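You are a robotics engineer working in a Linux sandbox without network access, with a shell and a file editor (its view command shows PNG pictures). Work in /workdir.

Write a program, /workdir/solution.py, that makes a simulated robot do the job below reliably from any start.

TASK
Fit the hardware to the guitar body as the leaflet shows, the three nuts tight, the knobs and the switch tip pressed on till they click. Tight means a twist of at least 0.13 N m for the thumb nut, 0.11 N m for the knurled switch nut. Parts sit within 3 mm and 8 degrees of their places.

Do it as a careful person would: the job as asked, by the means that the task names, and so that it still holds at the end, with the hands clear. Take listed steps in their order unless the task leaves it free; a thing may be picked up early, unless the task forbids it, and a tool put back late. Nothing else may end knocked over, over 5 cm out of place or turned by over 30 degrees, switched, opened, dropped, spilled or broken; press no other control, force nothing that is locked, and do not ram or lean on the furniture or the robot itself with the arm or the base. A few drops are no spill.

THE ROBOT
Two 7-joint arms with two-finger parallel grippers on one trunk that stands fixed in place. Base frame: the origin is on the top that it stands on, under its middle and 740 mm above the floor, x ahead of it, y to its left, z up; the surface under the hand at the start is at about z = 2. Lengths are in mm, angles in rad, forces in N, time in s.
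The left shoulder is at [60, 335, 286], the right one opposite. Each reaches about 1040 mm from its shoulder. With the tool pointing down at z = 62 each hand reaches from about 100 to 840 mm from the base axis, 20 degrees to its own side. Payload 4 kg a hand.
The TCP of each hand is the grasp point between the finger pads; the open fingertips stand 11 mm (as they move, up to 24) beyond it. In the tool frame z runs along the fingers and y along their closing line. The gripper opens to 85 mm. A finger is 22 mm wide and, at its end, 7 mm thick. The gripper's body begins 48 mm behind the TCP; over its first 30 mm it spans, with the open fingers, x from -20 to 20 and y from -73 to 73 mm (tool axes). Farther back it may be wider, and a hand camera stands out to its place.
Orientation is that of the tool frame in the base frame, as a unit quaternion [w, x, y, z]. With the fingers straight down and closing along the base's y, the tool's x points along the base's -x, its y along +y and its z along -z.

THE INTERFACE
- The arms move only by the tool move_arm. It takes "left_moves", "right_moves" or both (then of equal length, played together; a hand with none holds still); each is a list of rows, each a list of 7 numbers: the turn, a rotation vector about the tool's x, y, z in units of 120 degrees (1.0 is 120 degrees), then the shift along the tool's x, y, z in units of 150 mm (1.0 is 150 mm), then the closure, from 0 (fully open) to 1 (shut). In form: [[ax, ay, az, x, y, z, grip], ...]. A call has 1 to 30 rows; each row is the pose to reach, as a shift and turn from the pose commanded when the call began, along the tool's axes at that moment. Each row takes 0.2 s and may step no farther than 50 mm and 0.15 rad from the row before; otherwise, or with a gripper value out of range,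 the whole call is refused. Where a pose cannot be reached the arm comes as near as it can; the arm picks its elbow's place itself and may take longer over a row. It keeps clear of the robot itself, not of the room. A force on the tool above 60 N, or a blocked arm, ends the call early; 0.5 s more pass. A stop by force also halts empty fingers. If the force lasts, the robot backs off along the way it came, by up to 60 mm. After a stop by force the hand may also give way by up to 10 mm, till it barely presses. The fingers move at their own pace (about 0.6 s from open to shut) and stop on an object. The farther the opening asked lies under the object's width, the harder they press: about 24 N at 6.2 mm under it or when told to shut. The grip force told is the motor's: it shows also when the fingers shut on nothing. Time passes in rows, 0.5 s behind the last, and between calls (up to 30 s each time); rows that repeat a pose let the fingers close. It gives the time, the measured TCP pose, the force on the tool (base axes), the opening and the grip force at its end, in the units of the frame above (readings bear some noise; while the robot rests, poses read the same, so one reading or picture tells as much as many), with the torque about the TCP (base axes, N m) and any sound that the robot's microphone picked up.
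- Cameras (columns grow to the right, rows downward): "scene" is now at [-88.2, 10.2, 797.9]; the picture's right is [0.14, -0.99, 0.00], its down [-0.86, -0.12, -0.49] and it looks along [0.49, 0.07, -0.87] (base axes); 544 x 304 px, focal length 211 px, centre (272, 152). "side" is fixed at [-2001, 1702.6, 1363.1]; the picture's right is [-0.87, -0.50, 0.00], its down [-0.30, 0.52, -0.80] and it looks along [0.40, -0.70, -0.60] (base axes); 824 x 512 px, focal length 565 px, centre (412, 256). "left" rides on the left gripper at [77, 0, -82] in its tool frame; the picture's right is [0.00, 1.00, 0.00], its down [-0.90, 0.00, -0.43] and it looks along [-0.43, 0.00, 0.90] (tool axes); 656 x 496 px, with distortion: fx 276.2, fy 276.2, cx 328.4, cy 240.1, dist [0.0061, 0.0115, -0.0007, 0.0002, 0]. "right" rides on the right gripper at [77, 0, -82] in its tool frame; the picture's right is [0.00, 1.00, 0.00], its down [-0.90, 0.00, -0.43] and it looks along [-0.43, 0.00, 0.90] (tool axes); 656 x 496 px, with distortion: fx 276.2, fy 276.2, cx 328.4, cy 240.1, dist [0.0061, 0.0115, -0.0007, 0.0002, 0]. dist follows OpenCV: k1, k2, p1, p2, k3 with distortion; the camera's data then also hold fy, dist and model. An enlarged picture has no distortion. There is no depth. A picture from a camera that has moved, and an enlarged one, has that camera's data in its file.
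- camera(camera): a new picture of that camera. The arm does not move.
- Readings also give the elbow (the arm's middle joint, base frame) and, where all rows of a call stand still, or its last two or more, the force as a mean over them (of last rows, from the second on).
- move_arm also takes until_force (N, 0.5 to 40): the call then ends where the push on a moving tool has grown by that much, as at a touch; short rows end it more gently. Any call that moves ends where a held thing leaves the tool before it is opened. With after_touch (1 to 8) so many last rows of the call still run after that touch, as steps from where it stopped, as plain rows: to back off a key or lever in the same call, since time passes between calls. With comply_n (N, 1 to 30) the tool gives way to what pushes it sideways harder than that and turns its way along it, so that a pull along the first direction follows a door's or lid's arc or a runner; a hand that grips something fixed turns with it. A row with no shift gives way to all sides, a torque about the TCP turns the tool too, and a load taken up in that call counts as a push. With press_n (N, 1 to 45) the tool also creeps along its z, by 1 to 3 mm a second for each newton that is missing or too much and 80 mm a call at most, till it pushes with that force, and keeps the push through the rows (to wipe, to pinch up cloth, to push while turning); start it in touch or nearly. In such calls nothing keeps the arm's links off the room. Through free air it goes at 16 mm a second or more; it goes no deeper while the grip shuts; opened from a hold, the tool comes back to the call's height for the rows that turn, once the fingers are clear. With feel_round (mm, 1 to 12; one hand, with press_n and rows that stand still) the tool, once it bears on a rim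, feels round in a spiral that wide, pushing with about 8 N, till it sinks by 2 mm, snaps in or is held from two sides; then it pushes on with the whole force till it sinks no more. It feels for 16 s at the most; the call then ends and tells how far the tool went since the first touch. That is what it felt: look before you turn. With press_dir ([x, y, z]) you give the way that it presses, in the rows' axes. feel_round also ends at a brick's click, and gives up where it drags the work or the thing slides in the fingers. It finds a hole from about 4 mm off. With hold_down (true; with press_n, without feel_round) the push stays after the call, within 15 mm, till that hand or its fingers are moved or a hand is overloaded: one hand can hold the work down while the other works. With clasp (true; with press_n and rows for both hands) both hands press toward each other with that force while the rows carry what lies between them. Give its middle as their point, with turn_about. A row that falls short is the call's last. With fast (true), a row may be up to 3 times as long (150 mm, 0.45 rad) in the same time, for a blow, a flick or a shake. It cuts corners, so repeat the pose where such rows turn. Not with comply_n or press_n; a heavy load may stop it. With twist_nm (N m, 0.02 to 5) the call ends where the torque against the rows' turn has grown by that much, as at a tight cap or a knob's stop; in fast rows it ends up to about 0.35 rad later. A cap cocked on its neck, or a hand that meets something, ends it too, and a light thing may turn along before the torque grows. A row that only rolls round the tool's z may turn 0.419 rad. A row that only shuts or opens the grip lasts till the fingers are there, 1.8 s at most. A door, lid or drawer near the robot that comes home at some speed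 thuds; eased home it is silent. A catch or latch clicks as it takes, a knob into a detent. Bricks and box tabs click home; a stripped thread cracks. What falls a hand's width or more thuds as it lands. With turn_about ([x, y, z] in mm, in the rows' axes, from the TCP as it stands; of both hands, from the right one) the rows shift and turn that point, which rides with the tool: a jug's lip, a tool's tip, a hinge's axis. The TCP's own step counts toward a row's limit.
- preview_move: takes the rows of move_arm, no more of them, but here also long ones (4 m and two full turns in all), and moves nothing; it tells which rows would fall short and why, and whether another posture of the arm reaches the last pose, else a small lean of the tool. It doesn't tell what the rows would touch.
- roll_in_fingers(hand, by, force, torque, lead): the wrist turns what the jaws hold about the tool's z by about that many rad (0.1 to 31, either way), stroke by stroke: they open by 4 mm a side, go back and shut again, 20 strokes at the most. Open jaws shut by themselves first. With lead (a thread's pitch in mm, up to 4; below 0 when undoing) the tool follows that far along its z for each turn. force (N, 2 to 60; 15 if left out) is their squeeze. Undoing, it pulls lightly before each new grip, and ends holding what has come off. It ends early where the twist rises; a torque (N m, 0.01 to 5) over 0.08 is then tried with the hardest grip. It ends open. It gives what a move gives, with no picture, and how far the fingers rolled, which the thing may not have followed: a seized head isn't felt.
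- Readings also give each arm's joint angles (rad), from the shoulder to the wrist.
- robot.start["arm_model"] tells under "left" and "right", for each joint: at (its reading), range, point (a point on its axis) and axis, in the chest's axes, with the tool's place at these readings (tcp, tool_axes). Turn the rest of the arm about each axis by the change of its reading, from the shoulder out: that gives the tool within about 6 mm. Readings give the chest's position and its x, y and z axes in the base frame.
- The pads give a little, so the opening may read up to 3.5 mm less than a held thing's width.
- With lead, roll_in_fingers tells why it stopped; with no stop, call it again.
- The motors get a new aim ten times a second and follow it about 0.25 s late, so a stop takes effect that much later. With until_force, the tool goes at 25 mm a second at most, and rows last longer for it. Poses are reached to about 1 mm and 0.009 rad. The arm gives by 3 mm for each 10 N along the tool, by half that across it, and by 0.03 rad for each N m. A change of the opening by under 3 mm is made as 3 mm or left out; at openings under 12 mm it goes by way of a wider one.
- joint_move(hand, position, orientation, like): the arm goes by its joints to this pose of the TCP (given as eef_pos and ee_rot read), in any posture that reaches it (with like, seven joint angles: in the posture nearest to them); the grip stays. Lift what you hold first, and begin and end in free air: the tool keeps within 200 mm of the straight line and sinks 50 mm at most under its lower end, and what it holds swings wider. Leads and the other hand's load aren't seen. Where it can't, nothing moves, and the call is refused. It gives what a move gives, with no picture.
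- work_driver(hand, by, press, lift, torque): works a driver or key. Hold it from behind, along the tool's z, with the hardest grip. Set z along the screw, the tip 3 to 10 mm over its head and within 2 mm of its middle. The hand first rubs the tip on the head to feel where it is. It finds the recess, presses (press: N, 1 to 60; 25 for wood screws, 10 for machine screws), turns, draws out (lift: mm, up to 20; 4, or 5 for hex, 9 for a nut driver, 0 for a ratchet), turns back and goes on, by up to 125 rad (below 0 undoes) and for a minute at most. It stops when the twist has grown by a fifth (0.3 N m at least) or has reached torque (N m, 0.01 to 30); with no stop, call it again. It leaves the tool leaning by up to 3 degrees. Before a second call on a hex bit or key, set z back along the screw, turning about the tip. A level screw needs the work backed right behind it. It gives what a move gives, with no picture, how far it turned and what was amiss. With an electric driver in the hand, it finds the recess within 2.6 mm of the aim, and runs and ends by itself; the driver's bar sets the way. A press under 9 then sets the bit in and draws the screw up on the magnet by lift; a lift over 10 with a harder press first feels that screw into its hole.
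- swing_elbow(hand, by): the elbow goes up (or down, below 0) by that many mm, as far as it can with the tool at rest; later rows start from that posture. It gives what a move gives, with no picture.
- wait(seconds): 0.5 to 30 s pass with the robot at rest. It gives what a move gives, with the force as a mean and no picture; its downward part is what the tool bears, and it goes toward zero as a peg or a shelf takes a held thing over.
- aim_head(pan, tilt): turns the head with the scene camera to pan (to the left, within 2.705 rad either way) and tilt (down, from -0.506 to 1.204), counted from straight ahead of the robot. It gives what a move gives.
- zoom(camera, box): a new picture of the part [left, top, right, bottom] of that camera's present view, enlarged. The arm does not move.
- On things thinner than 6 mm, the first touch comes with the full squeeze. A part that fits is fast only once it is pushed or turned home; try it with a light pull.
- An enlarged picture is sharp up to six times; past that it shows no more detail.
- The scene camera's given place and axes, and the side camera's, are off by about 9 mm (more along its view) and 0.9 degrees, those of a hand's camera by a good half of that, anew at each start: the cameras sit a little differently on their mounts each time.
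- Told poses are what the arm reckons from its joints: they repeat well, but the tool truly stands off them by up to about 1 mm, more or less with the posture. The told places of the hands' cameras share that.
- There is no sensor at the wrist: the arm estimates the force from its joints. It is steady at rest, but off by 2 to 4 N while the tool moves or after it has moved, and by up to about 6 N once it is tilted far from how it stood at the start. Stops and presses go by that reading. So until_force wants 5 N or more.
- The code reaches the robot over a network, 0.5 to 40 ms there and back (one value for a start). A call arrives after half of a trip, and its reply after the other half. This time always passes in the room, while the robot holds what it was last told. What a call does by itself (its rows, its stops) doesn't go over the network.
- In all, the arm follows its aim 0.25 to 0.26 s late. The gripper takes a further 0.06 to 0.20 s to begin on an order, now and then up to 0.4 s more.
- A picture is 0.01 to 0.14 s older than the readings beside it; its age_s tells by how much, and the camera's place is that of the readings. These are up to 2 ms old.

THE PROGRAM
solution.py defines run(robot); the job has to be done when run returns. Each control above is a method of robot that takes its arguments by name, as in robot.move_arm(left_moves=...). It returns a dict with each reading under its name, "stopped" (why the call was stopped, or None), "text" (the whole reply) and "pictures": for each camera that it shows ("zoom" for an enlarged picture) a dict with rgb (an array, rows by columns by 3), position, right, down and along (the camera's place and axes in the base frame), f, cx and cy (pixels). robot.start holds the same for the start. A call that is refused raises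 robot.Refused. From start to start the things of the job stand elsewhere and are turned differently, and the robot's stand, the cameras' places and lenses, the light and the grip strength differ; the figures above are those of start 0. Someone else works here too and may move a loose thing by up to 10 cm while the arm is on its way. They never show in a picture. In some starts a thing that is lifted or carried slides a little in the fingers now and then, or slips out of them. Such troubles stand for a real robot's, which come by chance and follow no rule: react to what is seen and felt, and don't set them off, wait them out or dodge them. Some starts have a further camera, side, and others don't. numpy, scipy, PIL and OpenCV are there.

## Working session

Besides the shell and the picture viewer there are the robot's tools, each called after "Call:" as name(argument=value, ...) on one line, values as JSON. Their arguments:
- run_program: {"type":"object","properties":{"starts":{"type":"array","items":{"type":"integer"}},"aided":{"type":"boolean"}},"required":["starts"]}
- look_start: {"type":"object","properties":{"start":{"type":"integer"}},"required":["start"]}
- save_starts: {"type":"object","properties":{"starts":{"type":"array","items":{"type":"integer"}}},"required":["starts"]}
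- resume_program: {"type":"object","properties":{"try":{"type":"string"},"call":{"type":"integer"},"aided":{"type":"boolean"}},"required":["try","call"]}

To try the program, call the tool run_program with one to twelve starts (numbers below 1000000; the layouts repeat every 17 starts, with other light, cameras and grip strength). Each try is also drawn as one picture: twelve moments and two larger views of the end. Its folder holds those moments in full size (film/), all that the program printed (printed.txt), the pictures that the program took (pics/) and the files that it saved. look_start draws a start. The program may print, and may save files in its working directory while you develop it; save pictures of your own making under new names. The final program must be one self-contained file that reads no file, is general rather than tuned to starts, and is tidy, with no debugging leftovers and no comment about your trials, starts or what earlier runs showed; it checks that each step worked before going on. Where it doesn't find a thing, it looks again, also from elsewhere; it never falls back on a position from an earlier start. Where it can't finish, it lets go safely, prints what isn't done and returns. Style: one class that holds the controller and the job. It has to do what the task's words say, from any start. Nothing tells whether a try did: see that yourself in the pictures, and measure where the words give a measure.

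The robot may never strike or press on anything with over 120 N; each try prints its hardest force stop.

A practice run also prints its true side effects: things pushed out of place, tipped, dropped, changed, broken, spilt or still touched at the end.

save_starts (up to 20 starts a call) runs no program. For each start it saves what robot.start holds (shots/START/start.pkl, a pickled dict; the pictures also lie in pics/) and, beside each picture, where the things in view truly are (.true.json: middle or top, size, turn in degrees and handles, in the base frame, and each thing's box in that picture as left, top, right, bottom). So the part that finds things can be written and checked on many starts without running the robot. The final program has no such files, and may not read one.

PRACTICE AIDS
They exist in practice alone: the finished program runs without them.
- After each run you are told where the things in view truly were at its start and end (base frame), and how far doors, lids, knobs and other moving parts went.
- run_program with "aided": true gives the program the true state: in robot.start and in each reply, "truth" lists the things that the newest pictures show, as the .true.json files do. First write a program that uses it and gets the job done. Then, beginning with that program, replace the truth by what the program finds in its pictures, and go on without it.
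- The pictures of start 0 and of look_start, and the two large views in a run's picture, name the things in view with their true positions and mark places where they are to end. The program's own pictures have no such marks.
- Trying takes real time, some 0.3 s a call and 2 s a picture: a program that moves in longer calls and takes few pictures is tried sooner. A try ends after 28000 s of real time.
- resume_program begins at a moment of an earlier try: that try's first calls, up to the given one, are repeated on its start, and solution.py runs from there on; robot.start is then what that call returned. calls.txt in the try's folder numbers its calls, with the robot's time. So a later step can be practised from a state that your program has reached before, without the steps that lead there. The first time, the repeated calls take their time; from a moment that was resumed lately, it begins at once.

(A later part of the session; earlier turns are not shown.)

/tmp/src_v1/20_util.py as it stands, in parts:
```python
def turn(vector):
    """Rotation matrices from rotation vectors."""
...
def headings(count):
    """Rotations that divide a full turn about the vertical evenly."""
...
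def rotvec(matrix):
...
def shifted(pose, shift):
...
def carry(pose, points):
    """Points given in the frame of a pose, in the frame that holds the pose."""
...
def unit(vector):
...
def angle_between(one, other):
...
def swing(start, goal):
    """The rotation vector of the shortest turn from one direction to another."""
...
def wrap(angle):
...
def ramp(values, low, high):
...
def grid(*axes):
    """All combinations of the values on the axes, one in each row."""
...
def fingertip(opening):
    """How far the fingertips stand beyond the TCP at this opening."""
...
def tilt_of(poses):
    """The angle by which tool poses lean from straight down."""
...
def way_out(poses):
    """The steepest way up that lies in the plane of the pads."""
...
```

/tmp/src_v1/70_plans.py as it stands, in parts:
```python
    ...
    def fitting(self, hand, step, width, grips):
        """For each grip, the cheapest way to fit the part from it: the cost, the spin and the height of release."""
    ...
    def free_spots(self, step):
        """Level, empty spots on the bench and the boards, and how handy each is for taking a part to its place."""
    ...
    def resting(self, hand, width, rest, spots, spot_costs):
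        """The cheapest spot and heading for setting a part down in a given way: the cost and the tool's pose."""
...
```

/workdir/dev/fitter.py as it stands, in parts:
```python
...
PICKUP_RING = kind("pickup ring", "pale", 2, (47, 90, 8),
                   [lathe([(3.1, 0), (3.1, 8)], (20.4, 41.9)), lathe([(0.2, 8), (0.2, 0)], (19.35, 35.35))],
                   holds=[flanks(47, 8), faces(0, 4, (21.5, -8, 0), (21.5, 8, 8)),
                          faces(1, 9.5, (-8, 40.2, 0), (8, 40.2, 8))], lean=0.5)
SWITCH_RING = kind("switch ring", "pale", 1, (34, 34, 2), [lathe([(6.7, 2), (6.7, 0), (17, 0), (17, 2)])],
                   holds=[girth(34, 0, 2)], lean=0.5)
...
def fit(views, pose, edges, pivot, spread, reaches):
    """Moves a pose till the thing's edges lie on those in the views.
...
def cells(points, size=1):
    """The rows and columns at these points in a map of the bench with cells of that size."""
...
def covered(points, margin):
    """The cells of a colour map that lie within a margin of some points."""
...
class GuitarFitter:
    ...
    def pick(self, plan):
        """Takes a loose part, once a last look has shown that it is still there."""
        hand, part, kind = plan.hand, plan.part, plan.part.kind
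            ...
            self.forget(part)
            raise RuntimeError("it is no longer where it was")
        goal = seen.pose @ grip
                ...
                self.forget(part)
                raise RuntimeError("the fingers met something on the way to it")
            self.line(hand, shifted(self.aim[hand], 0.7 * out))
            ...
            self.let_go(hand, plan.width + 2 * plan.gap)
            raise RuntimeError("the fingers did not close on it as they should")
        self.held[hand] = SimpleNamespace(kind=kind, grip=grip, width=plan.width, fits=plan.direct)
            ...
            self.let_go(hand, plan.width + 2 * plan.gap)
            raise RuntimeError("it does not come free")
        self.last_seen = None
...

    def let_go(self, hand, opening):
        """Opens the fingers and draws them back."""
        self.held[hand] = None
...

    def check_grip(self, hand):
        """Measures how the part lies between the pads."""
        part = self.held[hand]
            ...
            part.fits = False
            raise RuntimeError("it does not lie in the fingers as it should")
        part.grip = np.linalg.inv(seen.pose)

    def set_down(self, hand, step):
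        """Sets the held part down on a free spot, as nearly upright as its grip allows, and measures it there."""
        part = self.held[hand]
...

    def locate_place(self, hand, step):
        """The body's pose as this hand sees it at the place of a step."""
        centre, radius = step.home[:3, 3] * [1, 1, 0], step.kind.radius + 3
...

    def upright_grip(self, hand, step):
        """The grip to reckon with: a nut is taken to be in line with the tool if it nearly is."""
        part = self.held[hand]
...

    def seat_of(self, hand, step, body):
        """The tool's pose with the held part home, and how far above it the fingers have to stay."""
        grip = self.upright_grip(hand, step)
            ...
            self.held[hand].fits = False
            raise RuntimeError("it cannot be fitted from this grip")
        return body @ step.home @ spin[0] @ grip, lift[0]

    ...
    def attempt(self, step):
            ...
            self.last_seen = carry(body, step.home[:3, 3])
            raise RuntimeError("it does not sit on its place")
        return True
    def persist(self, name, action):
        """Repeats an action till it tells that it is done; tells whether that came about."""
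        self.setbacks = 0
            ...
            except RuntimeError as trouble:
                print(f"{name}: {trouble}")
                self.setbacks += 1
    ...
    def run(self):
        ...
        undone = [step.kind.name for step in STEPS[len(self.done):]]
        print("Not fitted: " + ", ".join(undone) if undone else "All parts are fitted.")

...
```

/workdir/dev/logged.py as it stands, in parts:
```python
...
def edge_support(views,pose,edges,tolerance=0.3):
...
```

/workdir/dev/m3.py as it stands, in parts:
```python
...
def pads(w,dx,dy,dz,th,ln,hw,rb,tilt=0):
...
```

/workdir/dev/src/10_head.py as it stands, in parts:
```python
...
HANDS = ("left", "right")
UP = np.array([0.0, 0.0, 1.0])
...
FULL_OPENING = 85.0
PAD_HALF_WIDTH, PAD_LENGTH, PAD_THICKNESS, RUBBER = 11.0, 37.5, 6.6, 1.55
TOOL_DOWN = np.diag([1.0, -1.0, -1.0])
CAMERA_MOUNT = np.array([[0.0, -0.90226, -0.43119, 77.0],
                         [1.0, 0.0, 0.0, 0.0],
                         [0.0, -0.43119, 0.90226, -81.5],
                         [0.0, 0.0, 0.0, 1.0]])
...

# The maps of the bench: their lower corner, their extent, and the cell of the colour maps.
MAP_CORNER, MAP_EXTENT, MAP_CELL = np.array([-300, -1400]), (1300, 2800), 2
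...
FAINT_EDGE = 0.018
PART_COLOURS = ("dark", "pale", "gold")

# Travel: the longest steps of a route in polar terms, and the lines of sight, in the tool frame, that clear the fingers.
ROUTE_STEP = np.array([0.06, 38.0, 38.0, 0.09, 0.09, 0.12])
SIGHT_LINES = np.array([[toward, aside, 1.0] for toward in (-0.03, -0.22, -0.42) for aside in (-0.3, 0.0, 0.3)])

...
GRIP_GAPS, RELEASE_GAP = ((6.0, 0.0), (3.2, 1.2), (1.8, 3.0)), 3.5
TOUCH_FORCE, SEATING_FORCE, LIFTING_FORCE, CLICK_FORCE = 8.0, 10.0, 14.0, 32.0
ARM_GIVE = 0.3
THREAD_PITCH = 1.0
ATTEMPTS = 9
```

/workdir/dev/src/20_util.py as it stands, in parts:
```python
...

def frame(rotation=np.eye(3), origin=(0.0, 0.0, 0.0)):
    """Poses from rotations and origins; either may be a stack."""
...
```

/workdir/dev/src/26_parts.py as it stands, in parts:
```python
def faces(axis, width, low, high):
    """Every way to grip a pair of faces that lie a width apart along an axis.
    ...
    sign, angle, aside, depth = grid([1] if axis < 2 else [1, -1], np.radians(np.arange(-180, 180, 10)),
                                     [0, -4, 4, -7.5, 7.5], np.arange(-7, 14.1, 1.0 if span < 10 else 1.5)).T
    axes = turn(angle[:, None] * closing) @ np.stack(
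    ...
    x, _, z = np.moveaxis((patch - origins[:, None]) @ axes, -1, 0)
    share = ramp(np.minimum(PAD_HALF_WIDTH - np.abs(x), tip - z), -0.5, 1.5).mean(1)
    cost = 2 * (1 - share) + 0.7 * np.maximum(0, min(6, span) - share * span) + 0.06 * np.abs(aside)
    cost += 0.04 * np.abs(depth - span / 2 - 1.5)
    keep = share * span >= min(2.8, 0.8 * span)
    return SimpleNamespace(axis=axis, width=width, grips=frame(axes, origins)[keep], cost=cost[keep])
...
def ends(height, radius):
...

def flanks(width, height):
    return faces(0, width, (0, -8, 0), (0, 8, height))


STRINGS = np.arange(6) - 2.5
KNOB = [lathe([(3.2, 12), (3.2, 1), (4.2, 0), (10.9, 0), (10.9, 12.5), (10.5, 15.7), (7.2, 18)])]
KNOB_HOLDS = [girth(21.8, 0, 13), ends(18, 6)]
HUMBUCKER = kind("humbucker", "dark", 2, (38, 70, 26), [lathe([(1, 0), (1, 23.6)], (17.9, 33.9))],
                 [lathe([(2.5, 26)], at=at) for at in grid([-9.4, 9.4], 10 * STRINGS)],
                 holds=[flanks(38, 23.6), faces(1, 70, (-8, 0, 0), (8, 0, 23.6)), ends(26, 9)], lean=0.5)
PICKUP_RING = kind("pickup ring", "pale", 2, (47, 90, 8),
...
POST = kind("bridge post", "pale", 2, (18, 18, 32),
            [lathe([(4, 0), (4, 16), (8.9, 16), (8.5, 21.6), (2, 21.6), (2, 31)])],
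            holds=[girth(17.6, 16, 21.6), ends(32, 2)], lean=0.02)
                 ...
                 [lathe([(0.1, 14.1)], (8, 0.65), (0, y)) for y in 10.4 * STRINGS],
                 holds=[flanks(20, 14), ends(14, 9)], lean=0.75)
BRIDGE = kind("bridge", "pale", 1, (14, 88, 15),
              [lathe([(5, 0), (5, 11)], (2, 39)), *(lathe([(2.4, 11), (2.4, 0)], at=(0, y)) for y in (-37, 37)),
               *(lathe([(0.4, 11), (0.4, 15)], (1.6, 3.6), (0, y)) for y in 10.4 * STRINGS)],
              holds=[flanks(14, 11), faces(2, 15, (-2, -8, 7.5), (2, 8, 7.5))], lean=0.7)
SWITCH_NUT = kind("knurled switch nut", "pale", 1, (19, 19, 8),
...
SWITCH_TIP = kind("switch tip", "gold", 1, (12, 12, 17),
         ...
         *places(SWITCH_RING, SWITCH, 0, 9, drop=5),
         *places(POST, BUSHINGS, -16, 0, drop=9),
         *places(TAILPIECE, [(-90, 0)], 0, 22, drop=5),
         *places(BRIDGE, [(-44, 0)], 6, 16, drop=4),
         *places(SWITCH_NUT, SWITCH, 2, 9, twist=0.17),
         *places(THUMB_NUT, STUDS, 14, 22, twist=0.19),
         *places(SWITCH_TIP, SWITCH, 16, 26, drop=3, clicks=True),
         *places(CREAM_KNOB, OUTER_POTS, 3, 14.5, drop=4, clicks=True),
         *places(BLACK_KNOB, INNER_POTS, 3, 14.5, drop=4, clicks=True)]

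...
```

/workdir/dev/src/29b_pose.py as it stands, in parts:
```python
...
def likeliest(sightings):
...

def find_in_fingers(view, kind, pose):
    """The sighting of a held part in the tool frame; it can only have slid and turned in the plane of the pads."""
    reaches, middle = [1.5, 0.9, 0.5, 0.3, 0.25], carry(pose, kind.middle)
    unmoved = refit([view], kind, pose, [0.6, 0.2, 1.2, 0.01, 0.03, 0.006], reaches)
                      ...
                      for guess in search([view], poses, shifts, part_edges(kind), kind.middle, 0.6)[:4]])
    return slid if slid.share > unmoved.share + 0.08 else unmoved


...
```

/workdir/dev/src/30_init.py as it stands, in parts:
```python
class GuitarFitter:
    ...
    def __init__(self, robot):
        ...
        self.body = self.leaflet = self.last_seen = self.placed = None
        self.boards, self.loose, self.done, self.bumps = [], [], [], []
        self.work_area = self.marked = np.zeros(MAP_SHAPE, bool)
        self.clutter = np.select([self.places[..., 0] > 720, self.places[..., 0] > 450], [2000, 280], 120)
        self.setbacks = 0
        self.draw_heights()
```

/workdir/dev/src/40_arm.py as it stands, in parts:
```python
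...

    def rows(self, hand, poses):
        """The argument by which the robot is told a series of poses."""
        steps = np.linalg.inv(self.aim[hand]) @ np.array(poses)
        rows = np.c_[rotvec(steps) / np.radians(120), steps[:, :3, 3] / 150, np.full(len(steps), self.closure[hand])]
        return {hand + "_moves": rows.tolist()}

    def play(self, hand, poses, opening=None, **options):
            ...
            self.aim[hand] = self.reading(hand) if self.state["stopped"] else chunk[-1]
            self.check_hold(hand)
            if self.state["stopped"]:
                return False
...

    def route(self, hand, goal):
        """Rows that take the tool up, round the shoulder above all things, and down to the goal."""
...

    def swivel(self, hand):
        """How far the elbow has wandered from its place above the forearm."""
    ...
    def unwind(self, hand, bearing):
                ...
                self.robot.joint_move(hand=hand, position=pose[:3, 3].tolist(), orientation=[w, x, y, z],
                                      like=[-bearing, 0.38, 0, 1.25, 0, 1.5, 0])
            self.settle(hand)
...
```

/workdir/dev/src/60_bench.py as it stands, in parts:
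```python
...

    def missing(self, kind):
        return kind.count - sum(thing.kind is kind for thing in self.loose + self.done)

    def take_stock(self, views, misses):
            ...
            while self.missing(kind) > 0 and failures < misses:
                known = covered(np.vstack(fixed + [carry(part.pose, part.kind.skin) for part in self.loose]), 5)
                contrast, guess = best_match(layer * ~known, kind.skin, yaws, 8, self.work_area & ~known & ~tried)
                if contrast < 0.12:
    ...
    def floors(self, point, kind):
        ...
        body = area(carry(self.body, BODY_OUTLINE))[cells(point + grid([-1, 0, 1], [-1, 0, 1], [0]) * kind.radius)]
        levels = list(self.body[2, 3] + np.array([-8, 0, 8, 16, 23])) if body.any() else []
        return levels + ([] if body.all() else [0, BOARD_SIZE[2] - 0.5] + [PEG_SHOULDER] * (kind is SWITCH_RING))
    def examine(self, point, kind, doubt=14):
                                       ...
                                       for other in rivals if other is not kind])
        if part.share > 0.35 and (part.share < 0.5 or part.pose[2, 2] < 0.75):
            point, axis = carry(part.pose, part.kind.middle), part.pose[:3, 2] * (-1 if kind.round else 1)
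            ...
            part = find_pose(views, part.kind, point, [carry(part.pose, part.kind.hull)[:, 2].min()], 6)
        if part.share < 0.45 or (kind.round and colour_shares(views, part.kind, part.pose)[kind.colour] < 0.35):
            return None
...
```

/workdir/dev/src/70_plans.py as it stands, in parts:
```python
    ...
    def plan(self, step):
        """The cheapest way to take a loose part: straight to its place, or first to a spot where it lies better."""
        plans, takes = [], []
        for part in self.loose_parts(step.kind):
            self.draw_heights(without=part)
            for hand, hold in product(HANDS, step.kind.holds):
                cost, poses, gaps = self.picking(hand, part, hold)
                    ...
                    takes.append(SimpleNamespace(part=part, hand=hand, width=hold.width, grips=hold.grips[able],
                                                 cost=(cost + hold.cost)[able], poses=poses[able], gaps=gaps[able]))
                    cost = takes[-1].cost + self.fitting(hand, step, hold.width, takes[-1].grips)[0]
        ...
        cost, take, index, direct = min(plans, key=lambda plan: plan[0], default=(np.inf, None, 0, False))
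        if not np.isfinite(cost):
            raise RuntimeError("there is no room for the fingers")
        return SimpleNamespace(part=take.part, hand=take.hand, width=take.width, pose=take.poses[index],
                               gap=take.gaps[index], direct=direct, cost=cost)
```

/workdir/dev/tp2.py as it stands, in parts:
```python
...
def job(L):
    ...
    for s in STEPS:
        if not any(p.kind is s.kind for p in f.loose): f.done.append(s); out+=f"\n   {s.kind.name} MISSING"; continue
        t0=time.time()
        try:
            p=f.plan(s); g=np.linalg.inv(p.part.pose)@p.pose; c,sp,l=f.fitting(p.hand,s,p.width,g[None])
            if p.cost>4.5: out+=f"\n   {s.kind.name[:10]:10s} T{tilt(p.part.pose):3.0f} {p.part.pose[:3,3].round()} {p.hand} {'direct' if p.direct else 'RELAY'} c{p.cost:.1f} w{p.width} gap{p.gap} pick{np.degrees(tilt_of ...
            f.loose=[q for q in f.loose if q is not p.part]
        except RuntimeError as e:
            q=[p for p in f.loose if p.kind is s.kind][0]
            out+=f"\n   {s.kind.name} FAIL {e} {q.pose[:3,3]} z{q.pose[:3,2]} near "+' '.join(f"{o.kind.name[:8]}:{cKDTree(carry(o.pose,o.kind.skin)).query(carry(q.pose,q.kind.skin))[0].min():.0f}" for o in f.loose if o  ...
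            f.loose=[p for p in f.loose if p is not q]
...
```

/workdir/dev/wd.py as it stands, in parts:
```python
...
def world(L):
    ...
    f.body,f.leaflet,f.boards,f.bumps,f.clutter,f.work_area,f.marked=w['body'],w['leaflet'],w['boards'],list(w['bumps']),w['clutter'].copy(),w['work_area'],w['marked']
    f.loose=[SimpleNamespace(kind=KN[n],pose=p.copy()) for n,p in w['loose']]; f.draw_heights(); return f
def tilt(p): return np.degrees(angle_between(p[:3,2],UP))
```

```bash
cd /workdir/dev; cp -r src src_014; python3 - <<'E'
import re
def sub(fn,a,b,n=1):
    s=open('src/'+fn).read(); assert s.count(a)>=1,(fn,a); assert n!=1 or s.count(a)==1,(fn,a,s.count(a)); open('src/'+fn,'w').write(s.replace(a,b))
# ---- arm
sub('40_arm.py','''    def rows(self, hand, poses):
        """The argument by which the robot is told a series of poses."""
        steps = np.linalg.inv(self.aim[hand]) @ np.array(poses)
        rows = np.c_[rotvec(steps) / np.radians(120), steps[:, :3, 3] / 150, np.full(len(steps), self.closure[hand])]
''','''    def rows(self, hand, poses, turns=rotvec):
        """The argument by which the robot is told a series of poses."""
        steps = np.linalg.inv(self.aim[hand]) @ np.array(poses)
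        rows = np.c_[turns(steps) / np.radians(120), steps[:, :3, 3] / 150, np.full(len(steps), self.closure[hand])]
''')
sub('40_arm.py','''            self.check_hold(hand)
            if self.state["stopped"]:''','''            self.clicked |= "snap" in self.state.get("heard", "")
            self.check_hold(hand)
            if self.state["stopped"]:''')
s=open('src/40_arm.py').read()
a=s.index('    def route(self, hand, goal):'); b=s.index('    def swivel(self, hand):')
s=s[:a]+'''    def routes(self, hand, goal):
        """Ways to a pose, the shortest first: straight if it is near, else up, round the shoulder and down."""
        start, end = self.polar(hand, self.aim[hand]), self.polar(hand, goal)
        wound = self.state[hand + "_joint angles"][6] * (-1 if hand == "left" else 1)
        start[5] = wound + wrap(start[5] - wound)
        if np.abs((end - start) / [0.3, 120, 150, 0.3, 0.3, 1]).max() < 1:
            yield [goal]
        for radius, level in product((np.inf, 450), (0, 130, 170, 220, 280, 350)):
            corners = np.array([start, start, end, end])
            corners[1:3, 1:3] = np.clip(corners[1:3, 1:3], [0, level], [radius, np.inf])
            yield [self.from_polar(hand, a + (b - a) * share) for a, b in zip(corners, corners[1:])
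                   for share in np.linspace(0, 1, 1 + int(np.ceil(np.abs((b - a) / ROUTE_STEP).max())))[1:]] + [goal]

    def shortfall(self, hand, poses):
        """By how much a route fails to keep its distance from things; toward its ends it may come nearer."""
        path = np.array([self.aim[hand], *self.steps([self.aim[hand]] + poses, 10.0)])
        room = self.headroom(hand, path)
        needed = np.minimum(*(room[tip] - 1 + 0.3 * np.linalg.norm(path[:, :3, 3] - path[tip, :3, 3], axis=1)
                              for tip in (0, -1)))
        return (np.minimum(needed, ROUTE_ROOM) - room).max()

    def route(self, hand, goal):
        """Rows along the first way to a pose that is clear, or else along the clearest."""
        tried = []
        for corners in self.routes(hand, goal):
            poses = self.steps([self.aim[hand]] + corners, 40.0)
            tried.append((self.shortfall(hand, poses), poses))
            if tried[-1][0] <= 0:
                break
        return min(tried, key=lambda pair: pair[0])[1]

    def passable(self, hand, poses):
        """Tells whether a route meets nothing, and asks the robot whether the arm can follow it."""
        some = poses[::-int(np.ceil(len(poses) / 30))][::-1]
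        return (self.shortfall(hand, poses) < ROUTE_ROOM + 5
                and "fall short" not in self.robot.preview_move(**self.rows(hand, some, winding))["text"])

'''+s[b:]
open('src/40_arm.py','w').write(s)
sub('40_arm.py','like=[-bearing, 0.38,','like=[-bearing if hand == "left" else bearing, 0.38,')
sub('20_util.py','''def frame(rotation''','''def winding(poses):
    """Rotation vectors of a series of poses that grow on past half a turn instead of flipping over."""
    vectors = [np.zeros(3)]
    for vector in rotvec(poses):
        choices = vector + 2 * np.pi * np.array([[0], [1], [-1]]) * unit(vector)
        vectors.append(choices[np.linalg.norm(choices - vectors[-1], axis=1).argmin()])
    return np.array(vectors[1:])


def frame(rotation''')
sub('10_head.py','''# Travel: the longest steps of a route in polar terms, and the lines of sight, in the tool frame, that clear the fingers.
ROUTE_STEP = np.array([0.06, 38.0, 38.0, 0.09, 0.09, 0.12])
''','''# Travel: the longest steps of a route in polar terms, and the height kept over things.
ROUTE_STEP, ROUTE_ROOM = np.array([0.06, 38.0, 38.0, 0.09, 0.09, 0.12]), 20.0

# The lines of sight, in the tool frame, that clear the fingers.
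''')
sub('10_head.py','''PART_COLOURS = ("dark", "pale", "gold")
''','''PART_COLOURS = ("dark", "pale", "gold")

# The shares of a part's edges that pictures must bear out for it to be perhaps, probably and surely there.
PERHAPS, PROBABLY, SURELY = 0.35, 0.45, 0.53
''')
sub('10_head.py','ATTEMPTS = 9','ATTEMPTS = 12')
# ---- parts
sub('26_parts.py','[0, -4, 4, -7.5, 7.5], np.arange(-7, 14.1, 1.0 if span < 10 else 1.5)).T','''[0, -4, 4, -7.5, 7.5, -9.5, 9.5],
                                     np.arange(-7, 14.1, 1.0 if span < 10 else 1.5)).T''')
sub('26_parts.py','share = ramp(np.minimum(PAD_HALF_WIDTH - np.abs(x), tip - z), -0.5, 1.5).mean(1)','share = np.minimum(ramp(PAD_HALF_WIDTH - np.abs(x), 1.5, 2.5), ramp(tip - z, -0.5, 1.5)).mean(1)')
sub('26_parts.py','''    cost += 0.04 * np.abs(depth - span / 2 - 1.5)
''','''    cost += 0.04 * np.abs(depth - span / 2 - 1.5) + (axis != 1) * 0.05 * abs(low[1] + high[1])
''')
sub('26_parts.py','''def flanks(width, height):
    return faces(0, width, (0, -8, 0), (0, 8, height))
''','''def flanks(width, height):
    return faces(0, width, (0, -8, 0), (0, 8, height))


def bar(width, height, top, half_top):
    """The holds of a long part: across its flanks or from top to bottom, in the middle or toward an end."""
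    return [hold for y in (0, -26, 26) for hold in (
        faces(0, width, (0, y - 8, 0), (0, y + 8, height)),
        faces(2, top, (-half_top, y - 8, top / 2), (half_top, y + 8, top / 2)))]
''')
sub('26_parts.py','holds=[flanks(20, 14), ends(14, 9)], lean=0.75)','holds=bar(20, 14, 14, 9), lean=0.75)')
sub('26_parts.py','holds=[flanks(14, 11), faces(2, 15, (-2, -8, 7.5), (2, 8, 7.5))], lean=0.7)','holds=bar(14, 11, 15, 2), lean=0.7)')
sub('26_parts.py','places(POST, BUSHINGS, -16, 0, drop=9)','places(POST, BUSHINGS, -13.6, 2, drop=7)')
sub('26_parts.py','places(BRIDGE, [(-44, 0)], 6, 16, drop=4)','places(BRIDGE, [(-44, 0)], 8, 18, drop=4)')
sub('26_parts.py','places(SWITCH_TIP, SWITCH, 16, 26, drop=3, clicks=True)','places(SWITCH_TIP, SWITCH, 13.5, 26, drop=5, clicks=True)')
sub('26_parts.py','OUTER_POTS, 3, 14.5, drop=4','OUTER_POTS, 2.5, 14.5, drop=4.5')
sub('26_parts.py','INNER_POTS, 3, 14.5, drop=4','INNER_POTS, 2.5, 14.5, drop=4.5')
# ---- pose
sub('29b_pose.py','''def find_in_fingers(view, kind, pose):
    """The sighting of a held part in the tool frame; it can only have slid and turned in the plane of the pads."""
''','''def find_in_fingers(view, kind, pose, downs):
    """The sighting of a held part in the tool frame; it can only have slid and turned in the plane of the pads.

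    One picture tells little of its distance, so that is chosen to agree with a slide along the given ways down.
    """
''')
sub('29b_pose.py','''    return slid if slid.share > unmoved.share + 0.08 else unmoved
''','''    seen = slid if slid.share > unmoved.share + 0.08 else unmoved
    moved = carry(seen.pose, kind.middle) - middle
    slide = 2 * max(0, np.linalg.norm(np.cross(moved, ray)) - 0.8)
    weights = np.linalg.solve(0.2 * np.eye(3) + slide ** 2 * downs.T @ downs / len(downs), ray)
    seen.pose = shifted(seen.pose, -ray * (weights @ moved) / (weights @ ray + 0.45))
    return seen
''')
# ---- init
sub('30_init.py','''        self.setbacks = 0
''','''        self.setbacks, self.clicked = 0, False
''')
# ---- bench
sub('60_bench.py','''    def missing(self, kind):
        return kind.count - sum(thing.kind is kind for thing in self.loose + self.done)
''','''    def sure_parts(self):
        return [part for part in self.loose if part.share > SURELY]

    def missing(self, kind):
        return kind.count - sum(thing.kind is kind for thing in self.sure_parts() + self.done)
''')
sub('60_bench.py','''                known = covered(np.vstack(fixed + [carry(part.pose, part.kind.skin) for part in self.loose]), 5)
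''','''                known = covered(np.vstack(fixed + [carry(part.pose, part.kind.skin) for part in self.sure_parts()]), 5)
''')
sub('60_bench.py','np.array([-8, 0, 8, 16, 23])','np.arange(-14, 22, 7)')
sub('60_bench.py','if part.share > 0.35 and (part.share < 0.5 or part.pose[2, 2] < 0.75):','if part.share > PERHAPS and (part.share < SURELY or part.pose[2, 2] < 0.75):')
sub('60_bench.py','if part.share < 0.45 or (kind.round','if part.share < PROBABLY or (kind.round')
# ---- plans
sub('70_plans.py','''cost=(cost + hold.cost)[able], poses=poses[able], gaps=gaps[able]))''','''cost=(cost + hold.cost)[able] + 8 * (part.share < SURELY),
                                                 poses=poses[able], gaps=gaps[able]))''')
sub('70_plans.py','''        """The cheapest way to take a loose part: straight to its place, or first to a spot where it lies better."""
''','''        """The cheapest way to take a loose part: straight to its place, or first to a spot where it lies better.

        There is none if things leave no room for the fingers.
        """
''')
sub('70_plans.py','''        if not np.isfinite(cost):
            raise RuntimeError("there is no room for the fingers")
        return SimpleNamespace(part=take.part, hand=take.hand, width=take.width, pose=take.poses[index],
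                               gap=take.gaps[index], direct=direct, cost=cost)
''','''        if not np.isfinite(cost):
            return None
        return SimpleNamespace(part=take.part, hand=take.hand, width=take.width, pose=take.poses[index],
                               gap=take.gaps[index], direct=direct, cost=cost)

    def opening_for(self, skin):
        """The shift that takes a part, given by the points of its skin, farthest into the open on its level."""
        level = (np.abs(self.tight[::MAP_CELL, ::MAP_CELL] - skin[:, 2].min()) < 4) & self.work_area
        room = MAP_CELL * (ndimage.distance_transform_edt(level) - ndimage.distance_transform_edt(~level))
        shifts = (headings(16)[:, None, :, 0] * [[15], [25], [40], [60]]).reshape(-1, 3)
        path = skin[::5] + np.linspace(0, 1, 7)[:, None, None, None] * shifts[:, None]
        room = room[cells(path, MAP_CELL)].min(2)
        merit = np.minimum(room[-1], 20) - 0.1 * np.linalg.norm(shifts, axis=1) + 3 * (room.min(0) - room[0])
        return shifts[np.argmax(merit + 2 * self.setbacks * self.random.random(len(shifts)))]

    def dragging(self, part):
        """The hand, its pose with the shut fingertips on the crest of a part, and the shift that frees the part."""
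        skin = carry(part.pose, part.kind.skin)
        crest = skin[skin[:, 2] > skin[:, 2].max() - 1]
        crest, shift = crest[np.linalg.norm(crest - crest.mean(0), axis=1).argmin()], self.opening_for(skin)
        lean_x, lean_y, roll, x, y = grid(*[[0, -0.3, 0.3]] * 2, np.arange(24) * np.pi / 12, [0, -6, 6], [0, -3.5, 3.5]).T
        poses = frame(turn(np.c_[lean_x, lean_y, 0 * x]) @ turn(roll[:, None] * UP) @ TOOL_DOWN, crest)
        poses = poses @ frame(origin=np.c_[x, y, 0 * x - fingertip(0)])
        free = np.min([self.clearance(shifted(poses, share * shift), 0, 0) for share in (0, 0.5, 1)], 0) > 0
        cost = np.where(free, [self.strain(hand, poses) for hand in HANDS], np.inf)
        cost += 8 * tilt_of(poses) + 0.1 * np.abs(x) + 0.2 * np.abs(y)
        if not np.isfinite(cost.min()):
            raise RuntimeError("there is no room for the fingers")
        hand, index = np.unravel_index(cost.argmin(), cost.shape)
        return HANDS[hand], poses[index], shift
''')
E
cat > src/80_job.py <<'E'
    # -------------------------------------------------------------- handling

    def drag(self, part):
        """Draws a hemmed-in part into the open under the shut fingertips, and measures it there."""
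        self.forget(part)
        hand, pose, shift = self.dragging(part)
        self.travel(hand, shifted(pose, 35 * UP), 0)
        self.line(hand, shifted(pose, -1.5 * UP), step=2.5, until_force=5.0)
        start = self.aim[hand]
        self.bear_down(hand, TOUCH_FORCE, [start] * 4 + self.steps([start, shifted(start, shift)], 2.5))
        self.let_go(hand, 0)
        self.recover(carry(part.pose, part.kind.middle) + shift, part.kind)

    def pick(self, plan):
        """Takes a loose part, once a last look has shown that it is still there."""
        hand, part, kind = plan.hand, plan.part, plan.part.kind
        out, grip = way_out(plan.pose), np.linalg.inv(part.pose) @ plan.pose
        self.travel(hand, shifted(plan.pose, (kind.size[2] + 28) * out), FULL_OPENING)
        view = self.look(hand, carry(part.pose, kind.middle), kind.radius + 12)
        seen = refit([view], kind, part.pose, [2, 2, 0.4, 0.01, 0.01, 1e-3 if kind.round else 0.03], [2.5, 1.5, 0.8, 0.4])
        if seen.share < PERHAPS:
            self.forget(part)
            raise RuntimeError("it is no longer where it was")
        goal = seen.pose @ grip
        self.line(hand, shifted(goal, (kind.size[2] + 12) * out), plan.width + 2 * plan.gap, rest=3)
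        if not self.line(hand, goal, step=4, rest=1, until_force=TOUCH_FORCE):
            if (self.aim[hand][:3, 3] - goal[:3, 3]) @ out > 2.5:
                self.line(hand, shifted(self.aim[hand], 45 * out))
                self.forget(part)
                raise RuntimeError("the fingers met something on the way to it")
            self.line(hand, shifted(self.aim[hand], 0.7 * out))
        grip = np.linalg.inv(seen.pose) @ self.aim[hand]
        self.set_fingers(hand, 0)
        self.forget(part)
        if not -4.5 < self.opening(hand) - plan.width < 1.5:
            self.let_go(hand, plan.width + 2 * plan.gap)
            raise RuntimeError("the fingers did not close on it as they should")
        self.held[hand] = SimpleNamespace(kind=kind, grip=grip, width=plan.width, down=-goal[2, :3], fits=plan.direct)
        if not self.line(hand, shifted(self.aim[hand], 14 * UP), step=4, until_force=LIFTING_FORCE):
            self.let_go(hand, plan.width + 2 * plan.gap)
            raise RuntimeError("it does not come free")
        self.last_seen = None
        self.line(hand, shifted(self.aim[hand], 36 * unit(out + UP)), step=10)

    def let_go(self, hand, opening):
        """Opens the fingers and draws them back."""
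        self.held[hand] = None
        self.set_fingers(hand, opening)
        self.line(hand, shifted(self.aim[hand], 40 * way_out(self.aim[hand])), step=8, rest=3)

    def recover(self, point, kind):
        """Measures a part that was let go near a point; if it isn't there, it will be sought round about."""
        self.last_seen = point
        part = self.examine(point, kind, 20)
        if part:
            self.last_seen = None
        return part

    def check_grip(self, hand):
        """Measures how the part lies between the pads."""
        part = self.held[hand]
        kind, pose = part.kind, np.linalg.inv(part.grip)
        view = self.look(hand, carry(self.reading(hand) @ pose, kind.middle), kind.radius + 12)
        view.eye = self.mount[hand]
        seen = find_in_fingers(view, kind, pose, np.array([part.down, -view.tool[2, :3]]))
        if seen.share < PERHAPS:
            part.fits = False
            raise RuntimeError("it does not lie in the fingers as it should")
        part.grip = np.linalg.inv(seen.pose)

    def set_down(self, hand, step):
        """Sets the held part down on a free spot, as nearly upright as its grip allows, and measures it there."""
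        part = self.held[hand]
        goal = self.resting(hand, part.width, rests(part.kind, part.width, part.grip[None])[1][0],
                            *self.free_spots(step))[1]
        self.travel(hand, shifted(goal, 25 * UP))
        self.line(hand, shifted(goal, -0.5 * UP), step=2.5, rest=1, until_force=TOUCH_FORCE)
        point = carry(self.aim[hand] @ np.linalg.inv(part.grip), part.kind.middle)
        self.let_go(hand, part.width + 2 * RELEASE_GAP + 4)
        self.recover(point, part.kind)

    def locate_place(self, hand, step):
        """The body's pose as this hand sees it at the place of a step."""
        centre, radius = step.home[:3, 3] * [1, 1, 0], step.kind.radius + 3
        views = self.stereo(carry(self.body, centre + 8 * UP), radius + 14, [hand])
        edges = body_edges(self.done, centre, radius)
        body = fit(views, self.body, edges, centre, [1.5, 1.5, 0.7, 1e-4, 1e-4, 1e-4 if step.kind.round else 0.004],
                   [2, 1.2, 0.7, 0.4, 0.3])
        if np.divide(*edge_support(views, body, edges)) < 0.25:
            views = self.views_of(carry(self.body, [20, 0, 0]), 280, 420, [UP], [hand])
            self.body = self.match_body(views, self.distances(self.body[:3, 3]) < 160, 4)
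            self.measure_body(views, [hand])
            return self.body
        return body

    def upright_grip(self, hand, step):
        """The grip to reckon with: a nut is taken to be in line with the tool if it nearly is."""
        part = self.held[hand]
        pose = np.linalg.inv(part.grip)
        if step.twist and angle_between(pose[:3, 2], -UP) < 0.1:
            middle = carry(pose, part.kind.middle)
            pose = frame(turn(swing(pose[:3, 2], -UP)), middle) @ shifted(pose, -middle)
        return np.linalg.inv(pose)

    def seat_of(self, hand, step, body):
        """The tool's pose with the held part home, and how far above it the fingers have to stay."""
        grip = self.upright_grip(hand, step)
        cost, spin, lift = self.fitting(hand, step, self.held[hand].width, grip[None])
        if not np.isfinite(cost[0]):
            self.held[hand].fits = False
            raise RuntimeError("it cannot be fitted from this grip")
        return body @ step.home @ spin[0] @ grip, lift[0]

    def insert(self, hand, step):
        """Sets the held part on its place; all but a nut is let go there."""
        body = self.locate_place(hand, step)
        self.travel(hand, shifted(self.seat_of(hand, step, body)[0], (step.depth + 20) * UP))
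        self.check_grip(hand)
        seat, lift = self.seat_of(hand, step, body)
        self.travel(hand, shifted(seat, (step.depth + 12) * UP))
        self.clicked = False
        self.line(hand, shifted(seat, (lift - 0.5) * UP), step=2, rest=2, until_force=TOUCH_FORCE)
        if self.aim[hand][2, 3] - seat[2, 3] > max(step.depth - 3, lift + 1.5):
            self.bear_down(hand, SEATING_FORCE, [self.aim[hand]] * 6, feel_round=3)
        self.placed = SimpleNamespace(hand=hand, home=body @ step.home, seat=seat, rise=0.0, tries=0, fast=True,
                                      opening=self.held[hand].width + 2 * RELEASE_GAP)
        if not step.twist:
            self.let_go(hand, self.placed.opening)

    def bear_down(self, hand, force, poses, **options):
        """Runs through the poses while pushing straight down with a force, then eases off."""
        if self.play(hand, poses, press_n=force, press_dir=(-self.aim[hand][2, :3]).tolist(), **options):
            pose = self.reading(hand)
            self.aim[hand] = shifted(pose, -ARM_GIVE * force * UP)
            self.line(hand, pose)

    def screw_down(self, step, placed):
        """Rolls a nut down its thread till it is tight; fingers that have let it go first come round it again."""
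        hand = placed.hand
        if not self.held[hand]:
            self.travel(hand, shifted(placed.seat, (step.depth + 25) * UP), placed.opening)
            self.line(hand, shifted(placed.seat, placed.rise * UP), step=2, rest=2, until_force=TOUCH_FORCE)
        self.held[hand] = None
        for _ in range(5):
            self.state = self.robot.roll_in_fingers(hand=hand, by=25.0, force=15.0, torque=step.twist, lead=THREAD_PITCH)
            if self.state["stopped"]:
                break
        placed.fast = "rose to the torque" in (self.state["stopped"] or "")
        self.aim[hand] = self.reading(hand)
        self.let_go(hand, placed.opening)

    def press_home(self, step, placed):
        """Presses on the top of a part with the shut fingertips, to make it click."""
        hand = placed.hand
        poses = placed.home @ POST.spins @ frame(TOOL_DOWN, (step.kind.size[2] + fingertip(0)) * UP)
        cost = self.strain(hand, poses) + np.linalg.norm(rotvec(poses[:, :3, :3] @ self.aim[hand][:3, :3].T), axis=1)
        seat = poses[np.argmin(cost + 10 * (self.clearance(poses, 0, 0) < -1))]
        self.travel(hand, shifted(seat, (step.depth + 14) * UP), 0)
        self.line(hand, shifted(seat, -16 * UP), step=1.5, until_force=CLICK_FORCE + 4 * placed.tries)
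        self.line(hand, shifted(seat, 45 * UP), step=10, rest=3)
        placed.fast = self.clicked

    def inspect(self, step, placed):
        """The sighting of a part that stands in line with its place, if it does; else it is a loose part again."""
        kind, home = step.kind, placed.home

        def in_line(part):
            miss = np.linalg.inv(home) @ part.pose
            return (part.kind is kind and part.share > PROBABLY and np.hypot(*miss[:2, 3]) < 2 and miss[2, 2] > 0.995
                    and (kind.round or abs(miss[0, 1]) < 0.08))

        views = self.stereo(carry(home, kind.middle), kind.radius + 14, [placed.hand])
        seen = likeliest([refit(views, kind, shifted(home, rise * UP), [1, 1, 3, 0.05, 0.05, 0.02], [2, 1.2, 0.7, 0.4])
                          for rise in np.arange(0, step.depth + 3, 3)])
        if not in_line(seen):
            seen = self.recover(home[:3, 3], kind)
        return seen if seen and in_line(seen) else None

    # --------------------------------------------------------------- the job

    def fetch(self, step):
        """Brings a loose part one move nearer to its place."""
        if not any(self.held.values()):
            plan = self.plan(step)
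            if not plan:
                return self.drag(max(self.loose_parts(step.kind), key=lambda part: part.share))
            self.pick(plan)
        hand = next(hand for hand in HANDS if self.held[hand])
        return self.insert(hand, step) if self.held[hand].fits else self.set_down(hand, step)

    def attempt(self, step):
        """Goes on with a step from the state that it is in; tells whether the part is fitted now."""
        if not self.placed:
            self.fetch(step)
        placed = self.placed
        if not placed:
            return False
        if step.twist:
            self.screw_down(step, placed)
        elif step.clicks:
            self.press_home(step, placed)
        seen, self.placed = self.inspect(step, placed), None
        if not seen:
            raise RuntimeError("it does not sit on its place")
        placed.rise, placed.tries = seen.pose[2, 3] - placed.home[2, 3], placed.tries + 1
        self.loose = [part for part in self.loose if part is not seen]
        if abs(placed.rise) < 2.2 and (placed.fast or placed.tries == 3):
            self.unsure += [] if placed.fast else [step.kind.name]
            return True
        if (step.twist or step.clicks) and placed.tries < 3:
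            self.placed = placed
        else:
            self.note(seen)
        raise RuntimeError("it is not home yet")

    def persist(self, name, action):
        """Repeats an action till it tells that it is done; tells whether that came about."""
        self.setbacks = 0
        for _ in range(ATTEMPTS):
            try:
                if action():
                    return True
            except (RuntimeError, self.robot.Refused) as trouble:
                print(f"{name}: {trouble}")
                self.setbacks += 1
        return False

    def prepare(self):
        for hand in HANDS:
            if self.mount[hand] is CAMERA_MOUNT:
                self.calibrate(hand)
        self.find_bench()
        return True

    def withdraw(self):
        """Sets down what a hand still holds, and takes both hands away from the work."""
        for hand in sorted(HANDS, key=lambda hand: not self.held[hand]):
            if self.held[hand]:
                self.set_down(hand, STEPS[len(self.done)])
        for hand in HANDS:
            self.park(hand)
        return True

    def run(self):
        if self.persist("the bench", self.prepare):
            for step in STEPS:
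                if not self.persist(step.kind.name, lambda: self.attempt(step)):
                    break
                self.done.append(step)
                self.draw_heights()
        self.persist("the hands", self.withdraw)
        undone = [step.kind.name for step in STEPS[len(self.done):]]
        print("Not fitted: " + ", ".join(undone) if undone else "All parts are fitted.")
        if self.unsure:
            print("In place, but not known to be tight or to have clicked: " + ", ".join(self.unsure))


def run(robot):
    GuitarFitter(robot).run()
E
sed -i 's/self.boards, self.loose, self.done, self.bumps = \[\], \[\], \[\], \[\]/self.boards, self.loose, self.done, self.unsure, self.bumps = [], [], [], [], []/' src/30_init.py
./build.sh
sed -i 's/SimpleNamespace(kind=KN\[n\],pose=p.copy())/SimpleNamespace(kind=KN[n],pose=p.copy(),share=.7)/' wd.py
python3 - <<'E'
s=open('tp2.py').read()
s=s.replace("p=f.plan(s); g=","""p=f.plan(s)
            if p is None:
                q=f.loose_parts(s.kind)[0]; f.forget(q); f.last_seen=None; f.loose.append(q); h,po,sh=f.dragging(q); out+=f"\\n   DRAG {s.kind.name} {h} tilt{np.degrees(tilt_of(po)):.0f} {po[:3,3]} shift {sh}"; q.pose=shifted(q.pose,sh); f.draw_heights(); p=f.plan(s)
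                if p is None: raise RuntimeError('still none')
            g=""").replace('out+=f"\\n   {s.kind.name} MISSING"; ','').replace("p.cost>4.5","p.cost>7")
open('tp2.py','w').write(s)
E
export OMP_NUM_THREADS=1 OPENBLAS_NUM_THREADS=1; time python3 tp2.py
```

```text
L0 parts 15
   knurled sw T  1 [ 216. -409.   -1.] left RELAY c7.2 w18.6 gap6.0 pick20 place20 lift0.0 tipz [ 1.91 -7.14  5.53] 0.8s
L1 parts 16
   bridge     T  1 [151. 467.  -0.] left direct c9.6 w14 gap6.0 pick40 place40 lift0.0 tipz [0.   2.42 8.84] 0.3s
   cream tone T149 [485. 445.  18.] left RELAY c16.3 w21.8 gap6.0 pick9 place140 lift0.0 tipz [-0.    0.81 11.75] 0.6s
L2 parts 15
   knurled sw T  1 [ 603. -266.   -1.] right RELAY c7.9 w18.6 gap6.0 pick20 place20 lift0.0 tipz [-1.82  6.81  6.47] 0.7s
   switch tip T 91 [ 289. -402.    6.] left RELAY c15.5 w17 gap6.0 pick18 place90 lift0.0 tipz [ 3.18 -7.42  8.5 ] 1.1s
L3 parts 17
   switch tip T 87 [ 382. -317.    5.] right RELAY c13.0 w11.4 gap6.0 pick6 place90 lift0.0 tipz [ 1.41 -1.41  6.  ] 1.3s
L4 parts 17
   DRAG switch tip right tilt24 [ 556.76 -181.05   32.55] shift [  5.74 -13.86   0.  ]
   switch tip T 89 [ 573. -194.    4.] right RELAY c20.6 w11.4 gap1.8 pick31 place120 lift0.0 tipz [ 1.01 -1.75 13.5 ] 5.0s
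L5 parts 16
   tailpiece  T 90 [442. 467.  10.] left RELAY c9.4 w14 gap6.0 pick0 place90 lift0.0 tipz [-2.5 -0.   7. ] 0.8s
   bridge     T 90 [443. 300.   7.] left RELAY c8.5 w15 gap6.0 pick10 place90 lift0.0 tipz [2.95 0.52 7.5 ] 0.5s
   DRAG switch tip left tilt0 [ 210.7  -221.06   35.26] shift [-23.1    9.57   0.  ]
   switch tip T 88 [ 195. -205.    5.] left RELAY c13.0 w17 gap6.0 pick3 place90 lift0.0 tipz [-0.78 -2.9   8.5 ] 3.9s
L6 parts 17
   tailpiece  T 85 [532. 354.  10.] left RELAY c16.9 w14 gap1.8 pick11 place90 lift0.0 tipz [ -5.42 -26.96   7.  ] 0.4s
   switch tip T 88 [ 505. -330.    4.] left direct c8.3 w11.4 gap6.0 pick38 place50 lift0.0 tipz [ 0.   -3.34  3.58] 1.2s
L7 parts 16
   DRAG tailpiece left tilt0 [458.36 415.53  37.72] shift [ 9.57 23.1   0.  ]
   knurled sw T 90 [ 427. -390.    8.] right RELAY c11.4 w18.6 gap6.0 pick10 place80 lift0.0 tipz [ 0.   -4.6  12.73] 1.5s
   switch tip T 86 [ 514. -222.    6.] right RELAY c18.1 w11.4 gap3.2 pick19 place90 lift0.0 tipz [-0.13  0.48  6.  ] 1.5s
L8 parts 13
   tailpiece  T 90 [502. 451.  10.] left RELAY c8.4 w14 gap6.0 pick19 place90 lift0.0 tipz [4.74 5.98 7.  ] 0.8s
   bridge     T  0 [508. 211.   1.] left direct c7.5 w14 gap6.0 pick20 place20 lift0.3 tipz [  0.   -29.59   3.66] 0.5s
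L9 parts 15
   cream tone T 86 [137. 432.   9.] left direct c7.9 w21.8 gap6.0 pick47 place40 lift1.8 tipz [-2.38  1.37  3.55] 1.2s
L10 parts 14
   cream tone T 90 [309. 162.  10.] left RELAY c11.6 w21.8 gap3.2 pick13 place80 lift0.0 tipz [-0.55 -2.07 15.77] 2.8s
L11 parts 14
   knurled sw T180 [ 545. -234.    7.] right RELAY c21.5 w18.6 gap6.0 pick40 place140 lift0.0 tipz [-5.55 -1.49 -0.92] 0.7s
L12 parts 16
   pickup rin T  0 [ 561. -507.   -1.] right RELAY c11.7 w9.5 gap1.8 pick0 place0 lift6.7 tipz [-7.5 40.2  2. ] 0.5s
   thumb nut  T158 [266. 244.  12.] right RELAY c15.3 w17.8 gap6.0 pick10 place150 lift0.0 tipz [0.64 2.38 8.23] 1.3s
   thumb nut  T164 [400. 245.  11.] left RELAY c16.8 w17.8 gap6.0 pick5 place160 lift0.0 tipz [0.8  2.97 7.75] 0.8s
   switch tip T 88 [ 173. -345.    4.] left RELAY c19.4 w11.4 gap1.8 pick10 place80 lift0.0 tipz [-0.18  0.1   1.97] 1.5s
   black volu T179 [197. 309.  17.] left RELAY c16.3 w21.8 gap6.0 pick30 place150 lift0.0 tipz [-1.75  0.    9.53] 0.6s
L14 parts 13
   pickup rin T  0 [  229. -1042.    -1.] right RELAY c8.1 w4 gap6.0 pick0 place0 lift6.7 tipz [21.5 -0.   2. ] 0.2s
   tailpiece  T 90 [ 435. -142.    9.] right RELAY c8.0 w14 gap6.0 pick10 place90 lift0.0 tipz [3.45 0.61 7.  ] 0.9s
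real	1m47.727s
user	3m25.811s
sys	0m4.020s
```

```bash
cd /workdir/dev; cat > tp4.py <<'E'
from wd import *
from multiprocessing import Pool
def settle(kind,pose):
    z=pose[:3,2]
    if z[2]>0.6: R=turn(swing(z,UP))@pose[:3,:3]
    elif z[2]<-0.7: R=turn(swing(z,-UP))@pose[:3,:3]
    else: R=turn(swing(z,unit(z*[1,1,0])))@pose[:3,:3]
    m=carry(pose,kind.middle); p=frame(R,m-R@kind.middle); lo=carry(p,kind.hull)[:,2].min()
    fl=17.5 if carry(pose,kind.hull)[:,2].min()>15 else 0
    p=shifted(p,(fl-lo)*UP)
    return frame(turn(swing(UP,p[:3,2])),p[:3,3]) if kind.round else p
def job(a):
    L,mode=a
    f=world(L); out=f"L{L} mode {mode}"; rng=np.random.default_rng(L)
    for s in STEPS:
        if not any(p.kind is s.kind for p in f.loose):
            sp,c=f.free_spots(s); R=turn(rng.uniform(0,6.3)*UP)@(turn([np.pi/2,0,0]) if s.kind is SWITCH_TIP else np.eye(3))
            f.loose.append(SimpleNamespace(kind=s.kind,pose=settle(s.kind,frame(R,sp[0]+UP*8)),share=.7))
        if mode and s.kind not in (SWITCH_RING,PICKUP_RING):
            for q in f.loose:
                if q.kind is s.kind:
                    sp,c=f.free_spots(s); q.pose=settle(s.kind,frame(turn(rng.uniform(0,6.3)*UP)@turn([0,mode*np.pi/2,0]),sp[0]*[1,1,0]+UP*(sp[0][2]+(0 if mode==0 else s.kind.size[2] if mode==2 else s.kind.size[0]/2))))
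                    f.draw_heights()
        chain=[]
        for k in range(7):
            p=f.plan(s)
            if p is None:
                q=f.loose_parts(s.kind)[0]; f.forget(q); f.last_seen=None; f.loose.append(q)
                try: h,po,sh=f.dragging(q)
                except RuntimeError: chain.append('NOROOM'); break
                q.pose=shifted(q.pose,sh); f.draw_heights(); chain.append('drag'); continue
            g=np.linalg.inv(p.part.pose)@p.pose; f.forget(p.part); f.last_seen=None
            chain.append(f"T{tilt(p.part.pose):.0f}{p.hand[0]}w{p.width:.0f}p{np.degrees(tilt_of(p.pose)):.0f}c{p.cost:.0f}")
            if p.direct: chain.append(f"fit{np.degrees(tilt_of(g)):.0f}"); break
            c,goal=f.resting(p.hand,p.width,rests(s.kind,p.width,g[None])[1][0],*f.free_spots(s))
            pp=goal@np.linalg.inv(g); chain.append(f"set{np.degrees(tilt_of(goal)):.0f}/{tilt(pp):.0f}"+('' if np.isfinite(c) else 'INF'))
            f.loose.append(SimpleNamespace(kind=s.kind,pose=settle(s.kind,pp),share=.7)); f.draw_heights()
        else: f.loose.pop()
        if len(chain)>(4 if mode<2 else 6) or not chain[-1].startswith('fit'): out+=f"\n   {s.kind.name[:10]} "+' '.join(chain)
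        f.done.append(s); f.draw_heights()
    return out
if __name__=='__main__':
    with Pool(2) as P:
        for o in P.imap(job,[(L,0) for L in sorted(LAY)]+[(0,1),(6,1),(3,2),(14,2)]): print(o,flush=True)
E
export OMP_NUM_THREADS=1 OPENBLAS_NUM_THREADS=1; time python3 tp4.py
```

```text
L0 mode 0
   switch tip T90rw17p2c13 set0/90 T90rw17p0c13 set0/90 T90rw17p0c13 set0/90 T90rw17p0c13 set0/90 T90rw17p0c13 set0/90 T90rw17p0c13 set0/90 T90rw17p0c13 set0/90
L1 mode 0
   switch tip T90lw17p0c13 set0/90 T90lw17p0c13 set0/90 T90lw17p0c13 set0/90 T90lw17p0c13 set0/90 T90lw17p0c13 set0/90 T90lw17p0c13 set0/90 T90lw17p0c13 set0/90
   cream tone T149lw22p9c16 set46/94 T90rw22p20c15 set20/90 T90lw22p42c9 fit50
L2 mode 0
L3 mode 0
L4 mode 0
   switch tip drag T89rw11p31c21 set30/90 T90lw11p0c13 set0/90 T90rw11p50c7 fit40
L5 mode 0
   switch tip drag T88lw17p3c13 set0/90 T90lw11p30c8 fit60
L6 mode 0
L7 mode 0
   switch tip T86rw11p19c18 set0/90 T90rw17p0c13 set0/90 T90rw11p40c9 fit50
L8 mode 0
L9 mode 0
L10 mode 0
L11 mode 0
   knurled sw T180lw19p30c21 set60/90 T90rw19p20c7 set42/28 T0rw19p0c1 fit0
   switch tip drag drag drag drag T90lw17p3c16 set0/90 T90lw17p0c13 set0/90 T90lw17p0c13 set0/90
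L12 mode 0
   thumb nut T158rw18p10c15 set60/90 T90lw18p10c7 set56/24 T0rw18p0c1 fit0
   thumb nut T164lw18p5c17 set64/96 T90rw18p10c7 set56/24 T0lw18p0c1 fit0
   switch tip T88lw11p10c19 set10/90 T90lw17p0c13 set0/90 T90lw17p0c13 set0/90 T90lw17p0c13 set0/90 T90lw17p0c13 set0/90 T90lw17p0c13 set0/90 T90lw17p0c13 set0/90
L14 mode 0
   knurled sw drag T0rw19p40c10 set40/0 T0rw19p0c1 fit0
   switch tip T90rw17p0c12 set0/90 T90rw17p0c12 set0/90 T90rw17p0c12 set0/90 T90rw17p0c12 set0/90 T90rw17p0c12 set0/90 T90rw17p0c12 set0/90 T90rw17p0c12 set0/90
L0 mode 1
   thumb nut T90rw18p10c7 set56/24 T0rw18p20c6 set20/0 T0rw18p0c1 fit0
   switch tip T90rw17p43c16 set0/90 T90rw17p0c13 set0/90 T90rw17p0c13 set0/90 T90rw17p0c13 set0/90 T90rw17p0c13 set0/90 T90rw17p0c13 set0/90 T90rw17p0c13 set0/90
L6 mode 1
   bridge pos T90rw32p7c13 set0/90 T90lw18p21c11 set69/1 T0lw18p0c0 fit0
   switch tip drag drag T90lw11p20c18 set20/90 T90lw11p40c8 fit50
L3 mode 2
   tailpiece T180lw20p0c22 set0/180 T180lw20p0c22 set0/180 T180lw20p0c22 set0/180 T180lw20p0c22 set0/180 T180lw20p0c22 set0/180 T180lw20p0c22 set0/180 T180lw20p0c22 set0/180
   bridge T180rw14p0c22 set0/180 T180rw14p0c22 set0/180 T180rw14p0c22 set0/180 T180rw14p0c22 set0/180 T180rw14p0c22 set0/180 T180rw14p0c22 set0/180 T180rw14p0c22 set0/180
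L14 mode 2
   humbucker T180rw38p40c28 set40/180 T180rw70p30c18 set60/90 T90rw70p10c10 set59/21 T0rw38p0c3 fit0
   bridge pos T180rw18p60c15 set30/90 T90rw32p10c14 set0/90 T90rw18p30c7 set60/0 T0rw18p0c0 fit0
   tailpiece NOROOM
   bridge T180rw14p0c22 set0/180 T180rw14p0c22 set0/180 T180rw14p0c22 set0/180 T180rw14p0c22 set0/180 T180rw14p0c22 set0/180 T180rw14p0c22 set0/180 T180rw14p0c22 set0/180
real	6m53.146s
user	13m24.741s
sys	0m5.473s
```

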